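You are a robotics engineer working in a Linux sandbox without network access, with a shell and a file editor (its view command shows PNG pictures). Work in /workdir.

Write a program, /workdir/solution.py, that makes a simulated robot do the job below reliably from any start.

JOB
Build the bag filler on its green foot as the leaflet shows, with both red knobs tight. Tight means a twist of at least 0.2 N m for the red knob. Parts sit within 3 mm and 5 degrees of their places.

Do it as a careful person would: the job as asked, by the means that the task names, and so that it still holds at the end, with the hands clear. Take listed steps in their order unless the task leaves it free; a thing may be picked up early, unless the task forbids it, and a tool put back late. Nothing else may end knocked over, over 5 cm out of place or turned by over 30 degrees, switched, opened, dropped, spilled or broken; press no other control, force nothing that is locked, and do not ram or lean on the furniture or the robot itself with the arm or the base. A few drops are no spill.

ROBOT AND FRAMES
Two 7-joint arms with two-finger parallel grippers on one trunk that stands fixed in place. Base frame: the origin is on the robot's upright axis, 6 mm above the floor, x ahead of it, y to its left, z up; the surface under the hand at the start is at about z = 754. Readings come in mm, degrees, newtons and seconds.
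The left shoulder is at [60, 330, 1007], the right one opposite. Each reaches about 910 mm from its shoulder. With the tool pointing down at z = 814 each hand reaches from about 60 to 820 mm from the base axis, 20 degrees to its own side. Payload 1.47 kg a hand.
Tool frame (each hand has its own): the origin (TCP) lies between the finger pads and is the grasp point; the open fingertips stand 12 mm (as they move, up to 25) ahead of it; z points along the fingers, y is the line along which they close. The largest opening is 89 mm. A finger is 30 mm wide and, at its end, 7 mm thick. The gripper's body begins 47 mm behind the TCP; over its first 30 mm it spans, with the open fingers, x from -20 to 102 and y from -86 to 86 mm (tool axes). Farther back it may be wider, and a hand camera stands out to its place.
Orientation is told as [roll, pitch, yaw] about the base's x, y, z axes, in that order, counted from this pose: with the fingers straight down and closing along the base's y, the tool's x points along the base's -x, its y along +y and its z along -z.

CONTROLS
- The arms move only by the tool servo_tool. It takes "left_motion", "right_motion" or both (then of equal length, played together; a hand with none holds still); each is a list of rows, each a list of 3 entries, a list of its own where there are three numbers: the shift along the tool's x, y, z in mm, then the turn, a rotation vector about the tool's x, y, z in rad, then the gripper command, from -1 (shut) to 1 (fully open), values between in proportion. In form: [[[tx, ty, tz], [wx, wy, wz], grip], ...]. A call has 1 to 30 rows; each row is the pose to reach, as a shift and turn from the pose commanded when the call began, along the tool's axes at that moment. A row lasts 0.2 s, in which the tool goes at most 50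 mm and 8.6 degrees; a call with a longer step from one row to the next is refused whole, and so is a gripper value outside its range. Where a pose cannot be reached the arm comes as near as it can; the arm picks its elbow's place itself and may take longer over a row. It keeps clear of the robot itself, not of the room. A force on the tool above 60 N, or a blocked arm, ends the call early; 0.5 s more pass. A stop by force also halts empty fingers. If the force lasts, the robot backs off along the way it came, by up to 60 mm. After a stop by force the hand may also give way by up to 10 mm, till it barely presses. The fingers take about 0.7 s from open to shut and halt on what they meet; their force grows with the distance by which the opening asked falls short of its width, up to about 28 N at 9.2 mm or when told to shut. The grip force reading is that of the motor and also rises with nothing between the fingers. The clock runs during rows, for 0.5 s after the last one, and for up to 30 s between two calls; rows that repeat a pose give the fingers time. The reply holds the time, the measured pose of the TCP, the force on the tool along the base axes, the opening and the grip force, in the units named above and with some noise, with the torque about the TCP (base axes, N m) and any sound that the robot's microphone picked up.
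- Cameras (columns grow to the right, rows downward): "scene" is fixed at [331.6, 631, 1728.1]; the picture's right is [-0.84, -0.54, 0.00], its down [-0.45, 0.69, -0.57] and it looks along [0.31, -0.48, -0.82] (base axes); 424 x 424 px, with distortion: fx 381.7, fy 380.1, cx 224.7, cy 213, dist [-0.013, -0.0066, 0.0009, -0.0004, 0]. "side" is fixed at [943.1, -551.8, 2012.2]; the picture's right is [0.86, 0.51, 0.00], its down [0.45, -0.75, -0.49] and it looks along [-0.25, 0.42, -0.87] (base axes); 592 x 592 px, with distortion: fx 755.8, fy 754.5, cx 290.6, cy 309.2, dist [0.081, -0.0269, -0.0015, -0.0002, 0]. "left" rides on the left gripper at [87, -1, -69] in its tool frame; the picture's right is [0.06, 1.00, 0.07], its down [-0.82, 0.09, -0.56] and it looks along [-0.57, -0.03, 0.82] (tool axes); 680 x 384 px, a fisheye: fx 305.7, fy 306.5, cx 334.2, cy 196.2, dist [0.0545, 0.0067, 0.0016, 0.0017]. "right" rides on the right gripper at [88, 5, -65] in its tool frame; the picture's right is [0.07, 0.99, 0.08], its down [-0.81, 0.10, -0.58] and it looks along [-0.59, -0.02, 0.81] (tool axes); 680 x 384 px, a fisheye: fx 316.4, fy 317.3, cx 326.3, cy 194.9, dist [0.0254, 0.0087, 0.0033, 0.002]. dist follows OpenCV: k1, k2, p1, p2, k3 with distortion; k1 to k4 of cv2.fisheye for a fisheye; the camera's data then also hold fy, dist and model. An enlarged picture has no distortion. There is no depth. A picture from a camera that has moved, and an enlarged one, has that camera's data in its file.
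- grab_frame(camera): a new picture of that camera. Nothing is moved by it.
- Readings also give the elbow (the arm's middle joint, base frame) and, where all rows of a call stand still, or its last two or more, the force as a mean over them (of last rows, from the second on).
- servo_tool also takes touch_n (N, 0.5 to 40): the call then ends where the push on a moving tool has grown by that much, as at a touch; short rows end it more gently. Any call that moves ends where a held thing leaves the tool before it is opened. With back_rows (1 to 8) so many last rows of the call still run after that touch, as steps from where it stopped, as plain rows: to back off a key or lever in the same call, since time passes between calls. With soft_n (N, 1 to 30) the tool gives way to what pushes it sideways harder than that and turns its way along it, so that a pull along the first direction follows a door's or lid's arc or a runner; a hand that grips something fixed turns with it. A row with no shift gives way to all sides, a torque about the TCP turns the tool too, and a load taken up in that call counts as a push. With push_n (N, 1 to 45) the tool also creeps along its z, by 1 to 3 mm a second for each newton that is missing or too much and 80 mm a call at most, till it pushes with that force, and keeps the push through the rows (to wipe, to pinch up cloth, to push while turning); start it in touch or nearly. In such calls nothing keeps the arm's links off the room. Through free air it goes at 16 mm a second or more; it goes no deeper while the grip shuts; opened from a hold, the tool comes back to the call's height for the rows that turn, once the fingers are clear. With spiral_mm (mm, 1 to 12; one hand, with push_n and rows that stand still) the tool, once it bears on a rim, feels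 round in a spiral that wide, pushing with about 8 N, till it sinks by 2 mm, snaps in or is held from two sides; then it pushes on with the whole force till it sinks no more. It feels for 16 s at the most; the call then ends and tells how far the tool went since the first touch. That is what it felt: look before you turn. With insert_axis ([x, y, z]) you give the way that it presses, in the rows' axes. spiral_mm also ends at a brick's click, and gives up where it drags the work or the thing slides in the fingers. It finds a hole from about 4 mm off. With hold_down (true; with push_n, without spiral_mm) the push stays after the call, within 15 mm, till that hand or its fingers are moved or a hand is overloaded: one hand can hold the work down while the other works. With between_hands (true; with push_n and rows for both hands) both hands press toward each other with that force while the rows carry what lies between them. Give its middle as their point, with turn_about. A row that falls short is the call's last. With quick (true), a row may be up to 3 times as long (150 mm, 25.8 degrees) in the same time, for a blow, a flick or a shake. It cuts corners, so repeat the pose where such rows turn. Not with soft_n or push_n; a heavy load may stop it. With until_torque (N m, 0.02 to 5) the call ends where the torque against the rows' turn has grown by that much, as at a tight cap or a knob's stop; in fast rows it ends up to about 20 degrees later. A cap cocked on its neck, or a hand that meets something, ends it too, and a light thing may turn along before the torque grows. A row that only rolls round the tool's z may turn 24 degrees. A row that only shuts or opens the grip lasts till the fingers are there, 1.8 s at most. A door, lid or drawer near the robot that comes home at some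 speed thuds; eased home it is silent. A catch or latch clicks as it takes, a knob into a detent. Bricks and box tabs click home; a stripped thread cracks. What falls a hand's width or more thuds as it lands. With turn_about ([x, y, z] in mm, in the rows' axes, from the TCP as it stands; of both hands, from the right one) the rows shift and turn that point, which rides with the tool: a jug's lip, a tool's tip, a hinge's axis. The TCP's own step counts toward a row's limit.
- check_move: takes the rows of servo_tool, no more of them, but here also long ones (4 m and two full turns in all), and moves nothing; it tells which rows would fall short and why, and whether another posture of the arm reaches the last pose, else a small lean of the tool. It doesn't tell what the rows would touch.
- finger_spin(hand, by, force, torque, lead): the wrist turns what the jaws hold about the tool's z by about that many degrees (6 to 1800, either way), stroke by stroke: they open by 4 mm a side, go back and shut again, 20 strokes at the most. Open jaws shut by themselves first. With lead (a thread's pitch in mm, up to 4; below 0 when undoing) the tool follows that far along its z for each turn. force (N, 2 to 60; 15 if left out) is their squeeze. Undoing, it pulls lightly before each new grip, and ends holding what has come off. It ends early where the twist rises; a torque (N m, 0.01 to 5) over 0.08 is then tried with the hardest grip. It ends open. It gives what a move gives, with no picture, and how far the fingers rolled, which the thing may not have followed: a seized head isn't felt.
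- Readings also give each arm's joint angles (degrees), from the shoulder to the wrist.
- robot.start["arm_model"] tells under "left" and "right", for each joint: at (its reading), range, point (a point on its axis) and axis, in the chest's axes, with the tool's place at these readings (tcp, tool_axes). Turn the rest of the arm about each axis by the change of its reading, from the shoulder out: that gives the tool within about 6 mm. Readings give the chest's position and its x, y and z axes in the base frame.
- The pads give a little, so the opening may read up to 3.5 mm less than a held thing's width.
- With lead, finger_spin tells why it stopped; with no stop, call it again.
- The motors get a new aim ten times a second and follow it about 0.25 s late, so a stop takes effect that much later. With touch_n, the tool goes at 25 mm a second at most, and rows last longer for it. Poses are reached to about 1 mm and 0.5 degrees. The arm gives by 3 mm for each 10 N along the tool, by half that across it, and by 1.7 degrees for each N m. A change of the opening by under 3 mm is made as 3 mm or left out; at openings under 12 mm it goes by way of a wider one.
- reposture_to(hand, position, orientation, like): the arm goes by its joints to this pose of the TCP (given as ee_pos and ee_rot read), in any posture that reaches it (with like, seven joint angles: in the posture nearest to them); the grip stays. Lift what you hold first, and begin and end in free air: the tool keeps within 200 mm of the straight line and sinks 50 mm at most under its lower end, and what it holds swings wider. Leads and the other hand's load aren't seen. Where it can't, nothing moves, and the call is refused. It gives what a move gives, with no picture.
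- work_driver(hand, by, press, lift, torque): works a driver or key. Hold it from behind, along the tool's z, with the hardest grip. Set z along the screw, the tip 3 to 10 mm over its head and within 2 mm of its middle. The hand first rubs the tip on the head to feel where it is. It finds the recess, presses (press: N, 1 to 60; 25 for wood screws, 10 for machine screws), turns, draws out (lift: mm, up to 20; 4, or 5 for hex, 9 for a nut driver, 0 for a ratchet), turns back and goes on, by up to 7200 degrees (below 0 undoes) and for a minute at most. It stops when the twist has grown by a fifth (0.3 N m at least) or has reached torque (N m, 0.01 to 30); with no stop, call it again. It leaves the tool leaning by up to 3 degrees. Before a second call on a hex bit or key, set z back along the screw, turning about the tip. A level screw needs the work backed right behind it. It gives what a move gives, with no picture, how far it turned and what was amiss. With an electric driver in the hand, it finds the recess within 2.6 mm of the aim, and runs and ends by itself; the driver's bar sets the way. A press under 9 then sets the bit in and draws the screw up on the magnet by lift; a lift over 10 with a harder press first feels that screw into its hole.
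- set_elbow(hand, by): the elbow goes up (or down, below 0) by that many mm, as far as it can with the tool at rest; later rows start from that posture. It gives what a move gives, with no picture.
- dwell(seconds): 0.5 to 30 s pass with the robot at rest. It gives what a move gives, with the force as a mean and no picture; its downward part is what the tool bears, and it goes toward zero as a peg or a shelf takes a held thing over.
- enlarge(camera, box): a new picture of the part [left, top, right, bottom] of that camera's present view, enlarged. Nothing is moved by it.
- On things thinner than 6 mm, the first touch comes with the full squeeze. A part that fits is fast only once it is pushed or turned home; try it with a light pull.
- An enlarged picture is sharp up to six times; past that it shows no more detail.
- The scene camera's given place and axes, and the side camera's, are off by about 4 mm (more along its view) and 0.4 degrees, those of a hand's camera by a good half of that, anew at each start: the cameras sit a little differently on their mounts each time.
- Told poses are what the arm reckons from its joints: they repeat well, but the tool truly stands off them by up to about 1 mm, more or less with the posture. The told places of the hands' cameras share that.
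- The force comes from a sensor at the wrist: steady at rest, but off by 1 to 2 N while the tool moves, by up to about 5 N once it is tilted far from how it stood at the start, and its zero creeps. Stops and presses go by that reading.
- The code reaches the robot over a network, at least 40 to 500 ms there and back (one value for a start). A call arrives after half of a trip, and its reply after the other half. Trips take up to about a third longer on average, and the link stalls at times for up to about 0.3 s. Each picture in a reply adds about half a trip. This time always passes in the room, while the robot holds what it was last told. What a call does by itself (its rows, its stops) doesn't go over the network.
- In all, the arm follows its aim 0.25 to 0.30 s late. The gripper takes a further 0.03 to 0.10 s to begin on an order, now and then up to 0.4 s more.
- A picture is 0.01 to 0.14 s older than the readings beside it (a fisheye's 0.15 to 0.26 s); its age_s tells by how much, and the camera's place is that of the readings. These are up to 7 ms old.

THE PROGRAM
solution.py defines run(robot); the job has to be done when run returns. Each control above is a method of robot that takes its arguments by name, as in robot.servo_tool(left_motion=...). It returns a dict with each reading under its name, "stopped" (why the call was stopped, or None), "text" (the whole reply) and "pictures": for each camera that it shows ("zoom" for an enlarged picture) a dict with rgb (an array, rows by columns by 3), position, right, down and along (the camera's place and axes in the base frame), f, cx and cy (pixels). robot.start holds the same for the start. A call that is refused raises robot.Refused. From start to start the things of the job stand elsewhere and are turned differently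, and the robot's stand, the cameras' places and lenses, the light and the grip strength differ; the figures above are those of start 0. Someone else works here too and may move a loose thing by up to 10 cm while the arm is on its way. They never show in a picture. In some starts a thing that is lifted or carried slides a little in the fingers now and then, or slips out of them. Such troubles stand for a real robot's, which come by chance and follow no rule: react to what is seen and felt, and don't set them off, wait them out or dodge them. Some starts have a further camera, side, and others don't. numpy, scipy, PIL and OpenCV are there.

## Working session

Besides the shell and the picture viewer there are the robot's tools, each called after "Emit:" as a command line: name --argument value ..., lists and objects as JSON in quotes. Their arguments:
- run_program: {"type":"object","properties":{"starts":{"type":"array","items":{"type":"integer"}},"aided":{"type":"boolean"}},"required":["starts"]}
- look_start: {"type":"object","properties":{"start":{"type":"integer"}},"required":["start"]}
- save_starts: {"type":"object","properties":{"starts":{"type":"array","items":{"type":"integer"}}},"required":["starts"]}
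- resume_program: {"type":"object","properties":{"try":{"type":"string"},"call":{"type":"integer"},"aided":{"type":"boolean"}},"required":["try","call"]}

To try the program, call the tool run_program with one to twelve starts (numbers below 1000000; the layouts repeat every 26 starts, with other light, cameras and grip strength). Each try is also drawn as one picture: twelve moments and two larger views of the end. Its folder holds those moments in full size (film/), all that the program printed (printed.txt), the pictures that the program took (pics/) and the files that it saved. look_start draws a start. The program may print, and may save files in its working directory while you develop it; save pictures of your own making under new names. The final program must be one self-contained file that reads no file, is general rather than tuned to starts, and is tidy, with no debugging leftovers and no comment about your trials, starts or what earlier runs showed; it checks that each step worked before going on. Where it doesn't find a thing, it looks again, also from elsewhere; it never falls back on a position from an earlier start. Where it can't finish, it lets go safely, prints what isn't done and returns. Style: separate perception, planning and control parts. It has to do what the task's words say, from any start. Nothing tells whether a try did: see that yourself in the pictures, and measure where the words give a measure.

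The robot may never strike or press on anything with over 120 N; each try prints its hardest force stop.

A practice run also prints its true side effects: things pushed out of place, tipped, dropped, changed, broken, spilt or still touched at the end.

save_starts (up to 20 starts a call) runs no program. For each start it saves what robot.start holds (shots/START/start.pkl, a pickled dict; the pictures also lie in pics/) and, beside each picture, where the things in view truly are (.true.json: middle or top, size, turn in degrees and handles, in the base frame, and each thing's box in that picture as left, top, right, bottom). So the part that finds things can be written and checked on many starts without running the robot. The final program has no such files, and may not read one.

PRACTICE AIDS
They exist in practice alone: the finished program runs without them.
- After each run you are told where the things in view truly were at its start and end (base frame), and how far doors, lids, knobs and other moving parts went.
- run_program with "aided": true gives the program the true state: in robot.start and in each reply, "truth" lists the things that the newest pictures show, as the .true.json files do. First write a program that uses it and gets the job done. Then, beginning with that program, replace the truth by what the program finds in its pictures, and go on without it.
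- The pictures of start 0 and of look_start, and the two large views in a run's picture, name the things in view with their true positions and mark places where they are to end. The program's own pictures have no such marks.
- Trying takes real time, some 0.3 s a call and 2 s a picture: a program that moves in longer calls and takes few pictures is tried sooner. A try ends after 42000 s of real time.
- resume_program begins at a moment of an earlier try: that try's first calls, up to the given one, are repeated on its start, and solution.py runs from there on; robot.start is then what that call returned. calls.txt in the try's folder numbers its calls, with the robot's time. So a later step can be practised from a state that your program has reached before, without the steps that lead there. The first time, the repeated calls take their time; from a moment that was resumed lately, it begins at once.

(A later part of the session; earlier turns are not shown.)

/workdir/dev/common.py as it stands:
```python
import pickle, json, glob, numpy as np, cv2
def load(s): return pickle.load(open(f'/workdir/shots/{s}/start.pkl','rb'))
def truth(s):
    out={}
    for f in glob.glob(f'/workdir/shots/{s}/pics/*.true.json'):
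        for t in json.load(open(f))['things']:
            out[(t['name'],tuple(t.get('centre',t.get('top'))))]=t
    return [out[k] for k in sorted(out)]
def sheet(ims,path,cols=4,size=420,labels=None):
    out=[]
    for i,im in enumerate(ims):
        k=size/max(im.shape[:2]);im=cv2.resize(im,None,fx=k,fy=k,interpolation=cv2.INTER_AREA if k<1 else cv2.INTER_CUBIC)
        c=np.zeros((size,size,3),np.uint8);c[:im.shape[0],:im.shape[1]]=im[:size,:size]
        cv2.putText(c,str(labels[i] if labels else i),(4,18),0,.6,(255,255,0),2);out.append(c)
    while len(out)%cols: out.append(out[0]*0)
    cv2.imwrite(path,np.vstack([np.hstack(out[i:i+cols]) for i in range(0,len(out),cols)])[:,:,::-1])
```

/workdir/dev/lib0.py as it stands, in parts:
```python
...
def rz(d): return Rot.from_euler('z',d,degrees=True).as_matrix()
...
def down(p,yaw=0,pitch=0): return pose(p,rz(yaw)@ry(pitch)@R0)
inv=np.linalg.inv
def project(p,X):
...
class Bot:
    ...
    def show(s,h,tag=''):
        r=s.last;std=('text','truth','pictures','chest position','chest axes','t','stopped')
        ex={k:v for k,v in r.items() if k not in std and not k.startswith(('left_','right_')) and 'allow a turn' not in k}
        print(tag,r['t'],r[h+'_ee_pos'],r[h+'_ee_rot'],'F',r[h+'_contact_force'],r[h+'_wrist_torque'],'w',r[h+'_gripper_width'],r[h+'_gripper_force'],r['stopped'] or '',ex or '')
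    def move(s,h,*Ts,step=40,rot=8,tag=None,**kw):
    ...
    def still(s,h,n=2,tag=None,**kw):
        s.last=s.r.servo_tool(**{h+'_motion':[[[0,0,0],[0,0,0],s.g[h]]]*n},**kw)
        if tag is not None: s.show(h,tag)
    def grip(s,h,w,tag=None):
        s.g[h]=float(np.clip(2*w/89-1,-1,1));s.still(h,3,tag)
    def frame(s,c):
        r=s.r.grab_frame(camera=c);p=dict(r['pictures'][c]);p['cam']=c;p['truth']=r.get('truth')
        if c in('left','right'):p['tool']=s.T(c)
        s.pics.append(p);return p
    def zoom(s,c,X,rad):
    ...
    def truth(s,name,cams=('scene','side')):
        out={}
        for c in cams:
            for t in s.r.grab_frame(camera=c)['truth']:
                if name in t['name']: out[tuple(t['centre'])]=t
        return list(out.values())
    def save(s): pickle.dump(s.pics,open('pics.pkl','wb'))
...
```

View /workdir/dev/z.jpg

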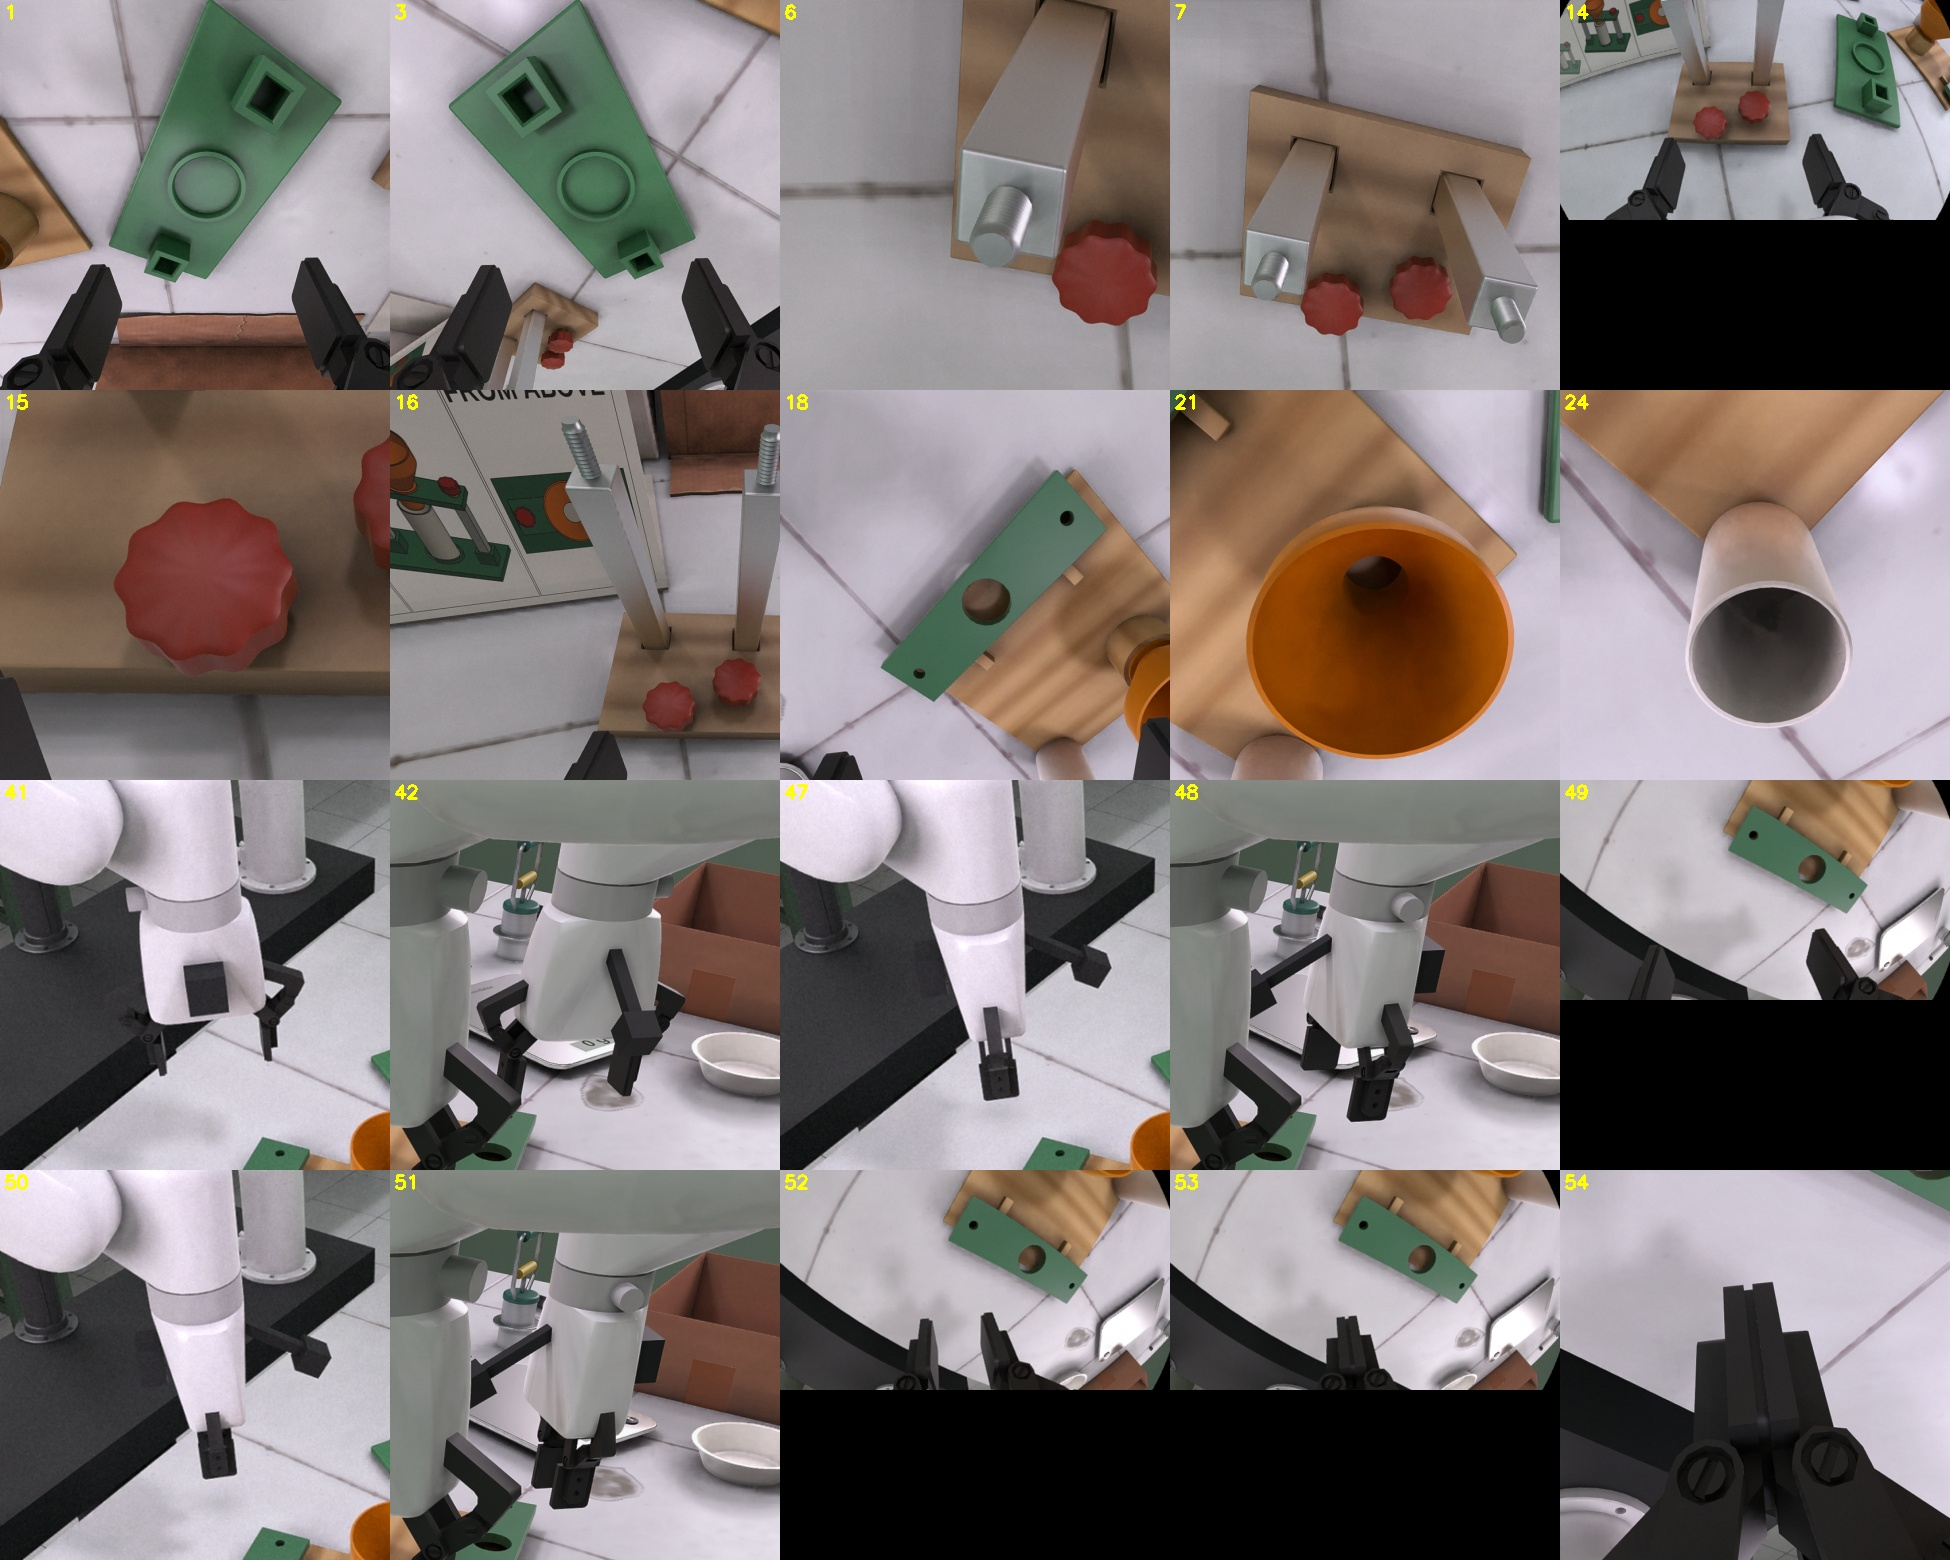

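```bash
cd /workdir/dev; cat > meas0.py <<'E'
from common import *
from lib0 import *
P=pickle.load(open('../runs/004_start13/pics.pkl','rb'))
def ortho(p,O,ex,ey,w,h,k):
    xs,ys=np.meshgrid((np.arange(w*k)+.5)/k-w/2,h/2-(np.arange(h*k)+.5)/k)
    X=np.array(O)+xs[...,None]*ex+ys[...,None]*ey
    uv=project(p,X.reshape(-1,3)).reshape(h*k,w*k,2).astype(np.float32)
    im=cv2.remap(p['rgb'],uv[...,0],uv[...,1],cv2.INTER_CUBIC);g=im.copy()
    for x in range(-(w//20)*10,w//2+1,10): cv2.line(g,(int((x+w/2)*k),0),(int((x+w/2)*k),h*k),(0,0,255) if x else (255,255,0),1)
    for y in range(-(h//20)*10,h//2+1,10): cv2.line(g,(0,int((h/2-y)*k)),(w*k,int((h/2-y)*k)),(0,0,255) if y else (255,255,0),1)
    return cv2.addWeighted(im,.65,g,.35,0)
if __name__=='__main__':
    R=rz(-29);a=ortho(P[1],[557,5,790],R[:,0],R[:,1],220,70,5);b=ortho(P[1],[557,5,771],R[:,0],R[:,1],220,120,5)
    R=rz(103);c=ortho(P[18],[473,-261,781],R[:,0],R[:,1],220,70,5)
    L=np.vstack([a,b,c])
    j=json.load(open('../runs/003_start11/pics/005_zoom.json'));j={k:np.array(v) for k,v in j.items()};j['rgb']=cv2.imread('../runs/003_start11/pics/005_zoom.png')[:,:,::-1]
    def side(p,O,w,h,k):
        d=np.array(O)-p['position'];ex=np.cross(d,[0,0,1]);ex/=np.linalg.norm(ex);return ortho(p,O,ex,np.array([0,0,1.]),w,h,k)
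    Rr=np.vstack([side(j,[762,-316,828],110,180,5),side(P[16],[556,259,880],55,40,10)])
    cv2.imwrite('z.jpg',np.hstack([L,Rr])[:,:,::-1])
E
python3 meas0.py
```

```text
(no output)
```

View /workdir/dev/z.jpg

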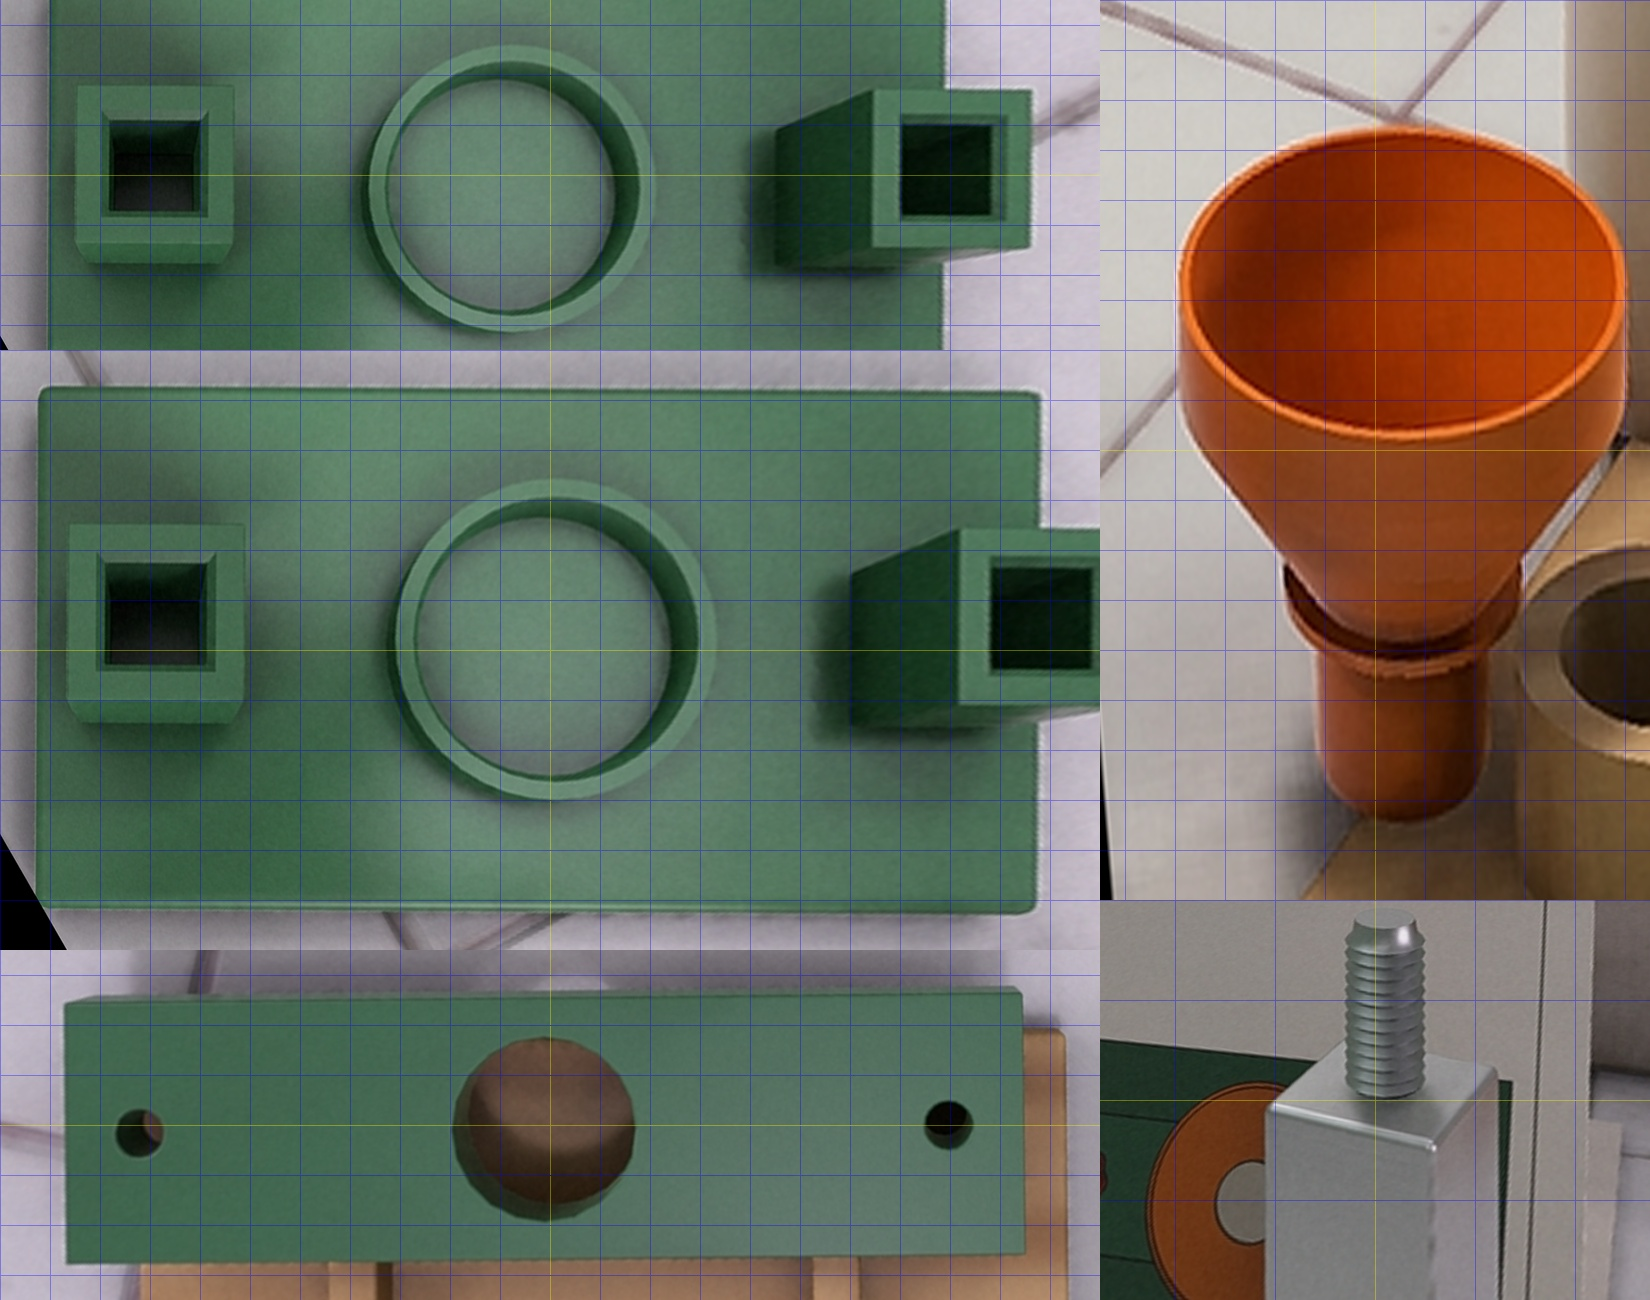

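```bash
mkdir -p /workdir/src; cd /workdir/src; cat > a_geometry.py <<'E'
"""Builds the bag filler on its green foot: two legs, bag cup, bridge plate, two knobs, hopper.

Perception fits edge models of the parts to the camera pictures, planning chooses grasps and
ways that the arms reach without touching anything, and control carries them out and checks
each step. Lengths are in mm, angles in degrees; a pose is a 4 x 4 matrix in the base frame.
"""
import itertools

import cv2
import numpy as np
from numpy.linalg import inv, norm
from scipy.spatial.transform import Rotation

# =============================================================================================
# Geometry
# =============================================================================================

UP = np.array([0.0, 0.0, 1.0])


def unit(v):
    return v / np.maximum(norm(v, axis=-1, keepdims=True), 1e-9)


def pose(position=(0, 0, 0), rotation=np.eye(3)):
    result = np.eye(4)
    result[:3, :3] = rotation
    result[:3, 3] = position
    return result


def shift(x, y, z):
    return pose((x, y, z))


def rotation_of(vector):
    return cv2.Rodrigues(np.asarray(vector, float))[0]


def vector_of(matrix):
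    return Rotation.from_matrix(matrix[:3, :3]).as_rotvec()


def turn(axis, degrees):
    """The turn about a vector, or about the axis named 'x', 'y' or 'z'."""
    axis = np.eye(3)["xyz".index(axis)] if isinstance(axis, str) else unit(axis)
    return pose(rotation=rotation_of(axis * np.radians(degrees)))


def turned_about(point, rotation):
    """The motion that applies a turn about a point."""
    return pose(point) @ rotation @ pose(-np.asarray(point))


def carry(transform, points):
    return np.asarray(points, float) @ transform[:3, :3].T + transform[:3, 3]


def angle_between(a, b):
    return float(np.degrees(np.arctan2(norm(np.cross(a, b)), np.dot(a, b))))


def heading(vector):
    return float(np.degrees(np.arctan2(vector[1], vector[0])))


def wrapped(degrees, period=360.0):
    return (degrees + period / 2) % period - period / 2


def aligning(a, b):
    """The shortest turn that takes direction a to direction b."""
    axis = np.cross(a, b)
    if norm(axis) < 1e-9:
        axis = np.cross(a, (0.3, 0.9, 0.1))
    return turn(axis, angle_between(a, b))


def gap(a, b):
    """Distance and angle between two poses."""
    cosine = (np.sum(a[:3, :3] * b[:3, :3]) - 1) / 2
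    return float(norm(a[:3, 3] - b[:3, 3])), float(np.degrees(np.arccos(np.clip(cosine, -1, 1))))


def between(a, b, share):
    rotation = a[:3, :3] @ rotation_of(vector_of(a[:3, :3].T @ b[:3, :3]) * share)
    return pose(a[:3, 3] + (b[:3, 3] - a[:3, 3]) * share, rotation)


def spaced(low, high, step):
    return np.linspace(low, high, int(np.ceil(abs(high - low) / step)) + 1)


class Box:
    """A solid box along the axes."""

    def __init__(self, low, high):
        self.low, self.high = np.minimum(low, high) * 1.0, np.maximum(low, high) * 1.0

    def distance(self, points):
        outside = np.maximum(self.low - points, points - self.high)
        return norm(np.maximum(outside, 0), axis=-1) + np.minimum(outside.max(-1), 0)

    def blocks(self, points, eye):
        """Which lines from the points to the eye pass through the box."""
        ray = eye - points + 1e-9
        a, b = (self.low + 0.2 - points) / ray, (self.high - 0.2 - points) / ray
        enter, leave = np.minimum(a, b).max(-1), np.maximum(a, b).min(-1)
        return np.maximum(enter, 0) < np.minimum(leave, 1)

    def skin(self, step):
        """Points spread over the surface."""
        axes = [spaced(a, b, step) for a, b in zip(self.low, self.high)]
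        grid = np.stack(np.meshgrid(*axes), -1).reshape(-1, 3)
        return grid[self.distance(grid) > -1e-6]


class Cone:
    """A solid of revolution about z, with radius r0 at height z0 and r1 at z1."""

    def __init__(self, r0, z0, r1, z1):
        self.r0, self.z0, self.z1 = r0, z0, z1
        self.slope = (r1 - r0) / (z1 - z0)

    def radius(self, z):
        return self.r0 + self.slope * (z - self.z0)

    def distance(self, points):
        z = points[..., 2]
        side = norm(points[..., :2], axis=-1) - self.radius(np.clip(z, self.z0, self.z1))
        side = side / np.hypot(1, self.slope)
        end = np.maximum(self.z0 - z, z - self.z1)
        return np.where((side > 0) & (end > 0), np.hypot(side, end), np.maximum(side, end))

    def blocks(self, points, eye):
        """Which lines from the points to the eye pass through the cone."""
        ray = eye - points + 1e-9
        a, b = [(z - points[:, 2]) / ray[:, 2] for z in (self.z0 + 0.1, self.z1 - 0.1)]
        enter, leave = np.maximum(np.minimum(a, b), 0), np.minimum(np.maximum(a, b), 1)
        radius, growth = self.radius(points[:, 2]) - 0.2, self.slope * ray[:, 2]
        square = (ray[:, :2] ** 2).sum(1) - growth ** 2
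        linear = (ray[:, :2] * points[:, :2]).sum(1) - growth * radius
        constant = (points[:, :2] ** 2).sum(1) - radius ** 2
        at = np.stack([enter, leave, np.clip(-linear / (square + 1e-9), enter, leave)])
        return (enter < leave) & ((square * at ** 2 + 2 * linear * at + constant).min(0) < 0)

    def skin(self, step):
        """Points spread over the mantle."""
        return np.vstack([circle(self.radius(z), z, step=step)[:, :3]
                          for z in spaced(self.z0, self.z1, step)])

    def flanks(self, eye, step):
        """The two lines along which the mantle turns away from the eye, as edge samples."""
        cosine = self.radius(eye[2]) / max(norm(eye[:2]), 1e-6)
        if abs(cosine) > 0.97:
            return np.zeros((0, 6))
        lines = []
        for angle in np.arctan2(eye[1], eye[0]) + np.arccos(cosine) * np.array([-1, 1]):
            ends = [(self.radius(z) * np.cos(angle), self.radius(z) * np.sin(angle), z)
                    for z in (self.z0, self.z1)]
            lines.append(line(*ends, step))
        return np.vstack(lines)


def line(a, b, step):
    """Edge samples (rows of point and direction) along a straight edge."""
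    a, b = np.array(a, float), np.array(b, float)
    count = max(1, int(norm(b - a) / step))
    shares = (np.arange(count) + 1) / (count + 1)
    return np.hstack([a + shares[:, None] * (b - a), np.tile(unit(b - a), (count, 1))])


def circle(radius, z, x=0.0, step=4.0):
    """Edge samples round a level circle."""
    angles = np.linspace(0, 2 * np.pi, max(10, int(2 * np.pi * radius / step)), endpoint=False)
    cos, sin, zero = np.cos(angles), np.sin(angles), 0 * angles
    return np.stack([x + radius * cos, radius * sin, z + zero, -sin, cos, zero], 1)


def corners(half_x, half_y, z, x=0.0):
    return [(x + i * half_x, j * half_y, z) for i, j in ((1, 1), (-1, 1), (-1, -1), (1, -1))]


def rectangle(half_x, half_y, z, x=0.0, step=4.0):
    """Edge samples round a level rectangle."""
    ends = corners(half_x, half_y, z, x)
    return np.vstack([line(ends[i - 1], ends[i], step) for i in range(4)])


def uprights(half_x, half_y, z0, z1, x=0.0, step=4.0):
    """Edge samples along the four upright edges of a box."""
    return np.vstack([line(end, (*end[:2], z1), step) for end in corners(half_x, half_y, z0, x)])


E
cd ../dev; cat > meas1.py <<'E'
import sys; sys.path.insert(0,'../src')
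from common import *
from a_geometry import *
from scipy.optimize import least_squares
P=pickle.load(open('../runs/004_start13/pics.pkl','rb'))
def campose(p):
    R=np.stack([p['right'],p['down'],p['along']],1);u,_,v=np.linalg.svd(R);return pose(p['position'],u@v)
def six(v): return pose(v[:3],rotation_of(np.radians(v[3:6])))
def cands(p,uv,n,rng,thr=2.0):
    if 'g' not in p: p['g']=cv2.GaussianBlur(p['rgb'].astype(np.float32),(0,0),.8)
    d=np.arange(-rng-1,rng+2);t=np.stack([-n[:,1],n[:,0]],1)
    prof=0
    for s in(-3,-1.5,0,1.5,3):
        q=(uv[:,None]+d[None,:,None]*n[:,None]+s*t[:,None]).astype(np.float32)
        prof=prof+cv2.remap(p['g'],q[...,0],q[...,1],cv2.INTER_LINEAR,borderMode=cv2.BORDER_REPLICATE)/5
    g=norm(prof[:,2:]-prof[:,:-2],axis=-1)/2
    a,b,c=g[:,:-2],g[:,1:-1],g[:,2:]
    pk=(b>a)&(b>=c)&(b>thr)
    pos=d[2:-2]+np.where(pk,(c-a)/(2*(2*b-a-c)+1e-9),0)
    return pos,np.where(pk,b/(b+10),0)
def proj(p,C,X):
    c=carry(inv(C),X);return np.stack([p['f']*c[:,0]/c[:,2]+p['cx'],p['f']*c[:,1]/c[:,2]+p['cy']],1)
def fixed_line(a,b,n):
    return line(a,b,norm(np.array(b)-np.array(a))/(n+.5))
def rect(hx,hy,z,x=0,n=8):
    e=corners(hx,hy,z,x);return np.vstack([fixed_line(e[i-1],e[i],n) for i in range(4)])
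def circ(r,z,x=0,n=40): return circle(r,z,x,2*np.pi*r/(n+.5))
def upr(hx,hy,z0,z1,x=0,n=6): return np.vstack([fixed_line(e,(*e[:2],z1),n) for e in corners(hx,hy,z0,x)])
def flank(c,eye,n=8):
    L=np.hypot(c.z1-c.z0,(c.z1-c.z0)*c.slope);f=c.flanks(eye,L/(n+.5))
    return f if len(f) else np.tile([0,0,(c.z0+c.z1)/2,1,0,0],(2*n,1))
def solve(par,free,obs,sig=(3,2,1.5,1,.7,.5,.4,.3,.3,.3),prior={},draw=None):
    """obs: list of (pic, model fn(par,eye)->(edges,solids), pose key)"""
    def pack(): return np.concatenate([np.atleast_1d(par[k]) for k in free]).astype(float)
    def unpack(x):
        i=0
        for k in free:
            n=np.size(par[k]);par[k]=x[i:i+n].copy() if n>1 else x[i];i+=n
    def geo(o):
        p,fn,key=o;C=campose(p)@six(par[p['cam']]);T=pose(par[key][:3])@turn('z',par[key][5])@turn('y',par[key][4])@turn('x',par[key][3]);eye=carry(inv(T),C[:3,3]);E,S=fn(par,eye);return C,T,eye,E,S
    for s in sig:
        M=[]
        for o in obs:
            p=o[0];C,T,eye,E,S=geo(o);X=carry(T,E[:,:3]);uv=proj(p,C,X);t=unit(proj(p,C,carry(T,E[:,:3]+.1*E[:,3:]))-uv);n=np.stack([-t[:,1],t[:,0]],1)
            vis=(uv>5).all(1)&(uv<p['rgb'].shape[0]-5).all(1)
            for so in S: vis&=~so.blocks(E[:,:3],eye)
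            k=p['f']/carry(inv(C),X)[:,2];sp=np.maximum(s*k,1.0)
            pos,w=cands(p,uv,n,int(3*sp.max())+2);w=w*np.exp(-.5*(pos/sp[:,None])**2);W=w.sum(1);off=(w*pos).sum(1)/(W+1e-9)
            M.append((uv+off[:,None]*n,n,np.sqrt(W/(W+.1))*vis/sp,uv,vis,W))
        def res(x):
            unpack(x);r=[]
            for o,(tg,n,w,*_) in zip(obs,M):
                C,T,eye,E,S=geo(o);r.append(((proj(o[0],C,carry(T,E[:,:3]))-tg)*n).sum(1)*w)
            for k,(m,sd) in prior.items(): r.append(np.atleast_1d((par[k]-np.array(m))/np.array(sd)))
            return np.concatenate(r)
        unpack(least_squares(res,pack(),max_nfev=4,diff_step=None).x)
    for k in free: print(k,np.round(par[k],2),end='; ')
    print('\nmatched',[round(float((m[5][m[4]]>.1).mean()),2) for m in M])
    if draw:
        ims=[]
        for o,m in zip(obs,M):
            im=o[0]['rgb'].copy()
            for u,W in zip(m[3][m[4]],m[5][m[4]]): cv2.circle(im,tuple(np.round(u*8).astype(int)),10,(0,255,255) if W>.1 else (255,0,255),-1,cv2.LINE_AA,3)
            ims.append(im)
        sheet(ims,draw,4,450)
def foot(q,eye):
    E=[rect(q['L']-2,q['W']-2,q['h']-2,n=20),rect(q['L']-2,q['W']-2,2,n=20)]
    for k,e in enumerate(E):
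        n=unit(np.cross(e[:,3:],eye-e[:,:3]));out=np.cross(e[:,3:],UP)+(UP if k==0 else -UP);n*=np.sign((n*out).sum(1))[:,None];e[:,:3]+=2*n
    E+=[circ(q['ri'],q['rh']),circ(q['ro'],q['rh'])];S=[Box((-q['L']+1,-q['W']+1,0),(q['L']-1,q['W']-1,q['h']-1)),Box((-q['L'],-q['W'],1),(q['L'],q['W'],q['h']-2))]
    for x in(-q['s'],q['s']):
        E+=[rect(q['so'],q['so'],37,x),rect(q['sc'],q['sc'],37,x),rect(q['si'],q['si'],q['sz'],x),upr(q['so'],q['so'],q['h'],37,x)]
        S+=[Box((x-q['so'],-q['so'],0),(x+q['so'],q['so'],34))]
    return np.vstack(E),S
def leg(q,eye):
    c=Cone(4,120,4,q['lt']-2)
    return np.vstack([rect(q['lw'],q['lw'],q['lh']),upr(q['lw'],q['lw'],20,q['lh'],n=20),flank(c,eye),circ(q['lr'],q['lt'],n=12)]),[Box((-q['lw'],-q['lw'],0),(q['lw'],q['lw'],q['lh'])),c]
def plate(q,eye):
    return np.vstack([rect(q['pl'],q['pw'],10,n=20),rect(q['pl'],q['pw'],0,n=20),circ(q['pc'],10),circ(q['ph'],10,q['ps'],16),circ(q['ph'],10,-q['ps'],16)]),[Box((-q['pl'],-q['pw'],0),(q['pl'],q['pw'],10))]
def cup(q,eye):
    c=Cone(q['cb'],0,q['co'],99)
    return np.vstack([circ(q['co'],99),circ(q['ci'],99),circ(q['cb'],0),flank(c,eye,20)]),[c]
def hopper(q,eye):
    S=[Cone(q['hs'],0,q['hs'],q['z1']),Cone(q['hf'],q['z1'],q['hf'],q['z2']),Cone(q['hn'],q['z2'],q['hr'],q['z3']),Cone(q['hr'],q['z3'],q['hr'],97)]
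    return np.vstack([circ(q['hr'],97),circ(q['hi'],97),circ(q['hs'],0),circ(q['hf'],q['z1']),circ(q['hf'],q['z2'])]+[flank(c,eye,8) for c in (S[0],S[2],S[3])]),S
par=dict(left=np.zeros(6),right=np.zeros(6),scene=np.zeros(6),side=np.zeros(6),F=np.array([557,5,753,0,0,-29.]),L=105,W=55,h=12,ri=28,ro=32,rh=20,s=80,so=15.8,sc=10.8,si=9.3,sz=35.5,
  lw=9,lh=120,lt=141.5,lr=3,L1=np.array([556,259,759,0,0,77.]),pl=95,pw=26,pc=18,ph=4.8,ps=80,PL=np.array([473,-261,771,0,0,103.]),cb=26,co=26,ci=24,CU=np.array([664,-298,761,0,0,0.]),
  hs=17,hf=24,hn=18,hr=45,hi=43,z1=35,z2=38,z3=77,HO=np.array([587,-177,764,0,0,0.]))
if __name__=='__main__':
    cp=([0]*6,[2,2,2,.3,.3,.3]);fp=([0]*6,[4,4,6,.4,.4,.4])
    obs=[(P[i],foot,'F') for i in(1,2,3,4,5,31,38)]
    pr={'left':cp,'scene':fp,'side':fp,'F':([557,5,753,0,0,-29],[9,9,.01,.01,.01,9])}
    solve(par,['left','scene','side','F'],obs,sig=(8,8,6,6,4,3,2,2,1.5,1),prior=pr)
    solve(par,['left','scene','side','F','L','W','h','ri','ro','rh','s','so','sc','si','sz'],obs,sig=(1.5,1,.7,.5,.4,.3,.3),prior=pr,draw='z.jpg')
    solve(par,['L1','lw','lt','lr'],[(P[i],leg,'L1') for i in(6,7,8,9,10,11,12,13,16)])
    obs=[(P[i],plate,'PL') for i in(18,19,20)]+[(P[i],hopper,'HO') for i in(21,22,23)]+[(P[i],cup,'CU') for i in(24,25,26)]
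    pr={'right':cp,'PL':(par['PL'].copy(),[9,9,.01,9,9,9]),'HO':(par['HO'].copy(),[9,9,9,9,9,.1]),'CU':(par['CU'].copy(),[9,9,9,9,9,.1])}
    solve(par,['right','PL','HO','CU'],obs,prior=pr)
    solve(par,['right','PL','HO','CU','pl','pw','pc','ph','ps','cb','co','ci','hr','hi'],obs,sig=(.7,.5,.3,.3),prior=pr)
    j=json.load(open('../runs/003_start11/pics/005_zoom.json'));j={k:np.array(v) for k,v in j.items()};j['rgb']=cv2.imread('../runs/003_start11/pics/005_zoom.png')[:,:,::-1].copy();j['cam']='x';par['x']=np.zeros(6);par['H2']=np.array([762,-316,768,0,0,0.])
    pr={'H2':(par['H2'].copy(),[9,9,3,.01,.01,.1])}
    solve(par,['H2'],[(j,hopper,'H2')],sig=(6,6,4,4,3,2,1),prior=pr)
    solve(par,['H2','hs','hf','hn','z1','z2','z3'],[(j,hopper,'H2')],prior=pr)
    pickle.dump(par,open('par13.pkl','wb'))
E
time python3 meas1.py
```

```text
left [-0.9  -0.55 -1.73  0.05 -0.13  0.13]; scene [-1.22  5.84  1.92  0.02 -0.48 -0.19]; side [-1.7   3.7   0.57  0.2   0.18 -0.31]; F [557.25   4.96 753.    -0.    -0.   -29.48]; 
matched [1.0, 1.0, 1.0, 1.0, 0.99, 0.97, 0.97]
left [-0.97 -1.12  1.97  0.05 -0.2   0.2 ]; scene [-0.59  3.6  18.65 -0.17 -0.39 -0.05]; side [ 0.09  3.55 18.52  0.2   0.2  -0.12]; F [ 5.5727e+02  4.9800e+00  7.5300e+02  0.0000e+00 -1.0000e-02 -2.9590e+01]; L 102.93; W 53.92; h 11.87; ri 27.82; ro 31.38; rh 19.26; s 78.54; so 15.56; sc 10.41; si 9.07; sz 35.53; 
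matched [0.98, 0.97, 0.99, 0.95, 0.96, 0.92, 0.94]
L1 [5.5550e+02 2.5779e+02 7.6300e+02 4.0000e-02 1.2000e-01 7.6670e+01]; lw 8.59; lt 135.32; lr 3.92; 
matched [0.98, 0.97, 0.99, 0.95, 0.99, 0.88, 0.99, 0.98, 0.76]
right [ 0.38 -1.41  1.71  0.05 -0.02 -0.19]; PL [ 4.7313e+02 -2.6111e+02  7.7100e+02 -6.2000e-01 -9.0000e-02  1.0382e+02]; HO [ 5.8764e+02 -1.7676e+02  7.6430e+02 -2.0000e-01 -8.0000e-02  0.0000e+00]; CU [ 6.6412e+02 -2.9844e+02  7.6142e+02 -3.0000e-02 -1.0000e-02 -0.0000e+00]; 
matched [0.93, 0.92, 0.96, 1.0, 0.99, 1.0, 0.99, 1.0, 1.0]
right [ 0.87 -0.91 -3.47  0.   -0.05 -0.1 ]; PL [ 4.7312e+02 -2.6114e+02  7.7100e+02 -5.1000e-01 -1.3000e-01  1.0372e+02]; HO [ 5.8764e+02 -1.7679e+02  7.6592e+02 -2.4000e-01 -7.0000e-02  0.0000e+00]; CU [ 6.6414e+02 -2.9839e+02  7.6297e+02 -0.0000e+00 -4.0000e-02 -0.0000e+00]; pl 97.08; pw 26.45; pc 18.44; ph 4.73; ps 81.83; cb 26.6; co 26.52; ci 24.47; hr 45.95; hi 43.87; 
matched [0.94, 0.93, 0.95, 1.0, 1.0, 1.0, 0.98, 1.0, 1.0]
H2 [ 759.68 -328.28  757.98    0.      0.     -0.  ]; 
matched [0.99]
H2 [ 761.25 -333.48  754.15    0.      0.     -0.  ]; hs 16.63; hf 24.15; hn 19.34; z1 34.47; z2 37.05; z3 77.96; 
matched [0.98]
real	0m21.173s
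user	0m30.985s
sys	0m0.240s
```

```bash
cd /workdir/dev; sed -i "s/'rh','s','so'/'rh','so'/; s/'ph','ps','cb'/'ph','cb'/; s/^P=pickle/np.set_printoptions(suppress=True);P=pickle/" meas1.py; sed -i "s/    solve(par,\['L1','lw','lt','lr'\],\[(P\[i\],leg,'L1') for i in(6,7,8,9,10,11,12,13,16)\])/    o=[(P[i],leg,'L1') for i in(6,7,8,10,11,12,13,16)];solve(par,['L1'],o);solve(par,['L1','lw','lt','lr'],o,sig=(.3,.2,.2,.15),draw='z2.jpg')/" meas1.py; OMP_NUM_THREADS=1 python3 meas1.py
```

```text
left [-0.9  -0.55 -1.73  0.05 -0.13  0.13]; scene [-1.22  5.84  1.92  0.02 -0.48 -0.19]; side [-1.7   3.7   0.57  0.2   0.18 -0.31]; F [557.25   4.96 753.    -0.    -0.   -29.48]; 
matched [1.0, 1.0, 1.0, 1.0, 0.99, 0.97, 0.97]
left [-0.65 -0.75 -1.39  0.05 -0.24  0.26]; scene [-1.38  5.5   4.41 -0.01 -0.45 -0.04]; side [-0.84  6.92  1.99  0.35  0.15 -0.14]; F [557.27   4.98 753.     0.    -0.01 -29.67]; L 104.86; W 54.93; h 11.37; ri 28.31; ro 31.94; rh 19.0; so 15.84; sc 10.59; si 9.24; sz 35.52; 
matched [0.98, 0.98, 0.99, 0.95, 0.96, 0.92, 0.93]
L1 [555.98 258.16 763.49   0.11   0.21  76.73]; 
matched [0.87, 0.89, 0.82, 0.89, 0.91, 0.8, 0.72, 0.8]
L1 [556.   258.2  763.44   0.1    0.17  76.87]; lw 8.82; lt 141.72; lr 2.57; 
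matched [0.85, 0.85, 0.76, 0.82, 0.88, 0.74, 0.91, 0.83]
right [ 0.38 -1.41  1.71  0.05 -0.02 -0.19]; PL [ 473.13 -261.11  771.     -0.62   -0.09  103.82]; HO [ 587.64 -176.76  764.3    -0.2    -0.08    0.  ]; CU [ 664.12 -298.44  761.42   -0.03   -0.01   -0.  ]; 
matched [0.93, 0.92, 0.96, 1.0, 0.99, 1.0, 0.99, 1.0, 1.0]
right [ 0.49 -0.76  1.92  0.18 -0.05 -0.17]; PL [ 473.1  -261.13  771.     -0.49   -0.15  103.79]; HO [ 587.65 -176.74  764.71   -0.19   -0.08    0.  ]; CU [ 664.13 -298.4   761.83   -0.01   -0.02   -0.  ]; pl 95.01; pw 25.87; pc 18.04; ph 4.63; cb 25.93; co 25.88; ci 23.86; hr 44.84; hi 42.81; 
matched [0.94, 0.92, 0.96, 1.0, 1.0, 1.0, 0.98, 1.0, 1.0]
H2 [ 757.5  -320.8   763.67   -0.     -0.     -0.  ]; 
matched [0.99]
H2 [ 757.25 -319.65  764.38   -0.     -0.      0.  ]; hs 16.01; hf 23.81; hn 19.01; z1 34.95; z2 37.61; z3 77.17; 
matched [0.98]
```

```bash
cd /workdir; cat > dev/e2.py <<'E'
def run(robot):
    b=Bot(robot);F=np.array([557.27,4.98,753]);fy=-29.6;ex=rz(fy)[:,0];up=lambda z:np.array([0,0,z])
    def weigh(h,tag): b.last=robot.dwell(seconds=1.0);b.show(h,tag)
    def fine(h,T): b.move(h,T);b.move(h,T);b.move(h,T,tag='fine')
    b.move('right',down([350,-350,1050],-30))
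    for P,sg in(([556,258.2,759],1),([541,191,759],-1)):
        P=np.array(P,float);h='left';b.grip(h,45)
        b.move(h,down(P+up(190),77+90));fine(h,down(P+up(112),77+90));weigh(h,'empty');b.grip(h,0,'grip')
        b.move(h,down(P+up(132),77+90),step=5,tag='lift');b.move(h,down(P+up(280),77+90));weigh(h,'leg')
        Q=F+sg*80*ex
        b.move(h,down(Q+up(280),fy+180));fine(h,down(Q+up(37+112+8),fy+180));b.zoom(h,Q+up(60),70)
        b.move(h,down(Q+up(12+112-4),fy+180),step=2,touch_n=6,tag='ins')
        b.still(h,8,push_n=15,tag='push15');b.still(h,8,push_n=30,tag='push30');
        b.grip(h,45,'open');b.move(h,down(Q+up(280),fy+180))
    b.move('left',down([400,300,1050],90))
    h='right';P=np.array([664.1,-298.4,761]);b.move(h,down(P+up(190),fy-60));fine(h,down(P+up(93),fy-60));weigh(h,'empty');b.grip(h,50,'grip');b.grip(h,45,'grip')
    b.move(h,down(P+up(280),fy-60));weigh(h,'cup');b.move(h,down(F+up(280),fy-60+90-90))
    b.move(h,down(F+up(280),fy-180));fine(h,down(F+up(19+93+8),fy-180));b.zoom(h,F+up(60),80)
    b.move(h,down(F+up(12+93-4),fy-180),step=2,touch_n=5,tag='ins');b.grip(h,70,'open');b.move(h,down(F+up(280),fy-180))
    P=np.array([473.1,-261.1,771]);b.move(h,down(P+up(250),103.8-180));b.grip(h,75);fine(h,down(P+up(21),103.8-180));weigh(h,'empty');b.grip(h,0,'grip')
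    b.move(h,down(P+up(250),103.8-180));weigh(h,'plate');b.move(h,down(F+up(260),fy));fine(h,down(F+up(153.5+21+6),fy));b.frame(h);b.zoom('scene',F+up(100),120)
    b.move(h,down(F+up(136+21-4),fy),step=2,touch_n=5,tag='ins');b.still(h,5,push_n=12,spiral_mm=3,tag='spiral');b.grip(h,75,'open');b.move(h,down(F+up(280),fy))
    b.move('right',down([400,-350,1050],-30))
    for P,sg in(([491,253,773],1),([499,208,773],-1)):
        P=np.array(P,float);h='left';b.grip(h,45)
        b.move(h,down(P+up(250),100));b.move(h,down(P+up(60),100),touch_n=5);fine(h,down(P+up(28),100));b.grip(h,0,'grip')
        b.move(h,down(P+up(250),100));b.zoom(h,P+up(235),30);Q=F+sg*80*ex
        b.move(h,down(Q+up(260),120));fine(h,down(Q+up(153.5+28+6),120));b.zoom('scene',Q+up(165),36)
        b.move(h,down(Q+up(146+28-2),120),step=1,touch_n=3,tag='ins');b.still(h,5,push_n=6,spiral_mm=3,tag='spiral')
        for i in range(4):
            b.last=robot.finger_spin(hand=h,by=1800,lead=1.25,torque=0.3);b.show(h,'spin');print(b.last['text'] if i==0 and sg==1 else '')
            print([(t['centre'],t['yaw'],t['tilt'],{k:v for k,v in t.items() if k not in('name','centre','size','yaw','tilt','foot_top_z')}) for t in b.truth('')  if 'knob' in t['name'] or 'foot' in t['name']])
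            if b.last['stopped']:break
        b.zoom('scene',Q+up(165),36)
        b.move(h,down(Q+up(260),120))
    b.move('left',down([400,300,1050],90))
    h='right';P=np.array([587.6,-176.7,764]);o=rz(-90)[:,1]*-44;b.grip(h,25);b.move(h,down(P+o+up(200),-90));fine(h,down(P+o+up(97+7),-90));weigh(h,'empty');b.grip(h,0,'grip')
    b.move(h,down(P+o+up(300),-90));weigh(h,'hopper');o=rz(fy)[:,1]*-44;b.move(h,down(F+o+up(310),fy));fine(h,down(F+o+up(146+104+8),fy));b.zoom(h,F+up(200),90)
    b.move(h,down(F+o+up(146+104-35-4),fy),step=2,touch_n=4,tag='ins');b.grip(h,20,'open');b.move(h,down(F+o+up(310),fy));b.move('right',down([400,-350,1050],-30))
    b.zoom('scene',F+up(100),130)
    print(b.truth(''))
    b.save()
E
cat dev/lib0.py dev/e2.py > solution.py
```

```text
(no output)
```

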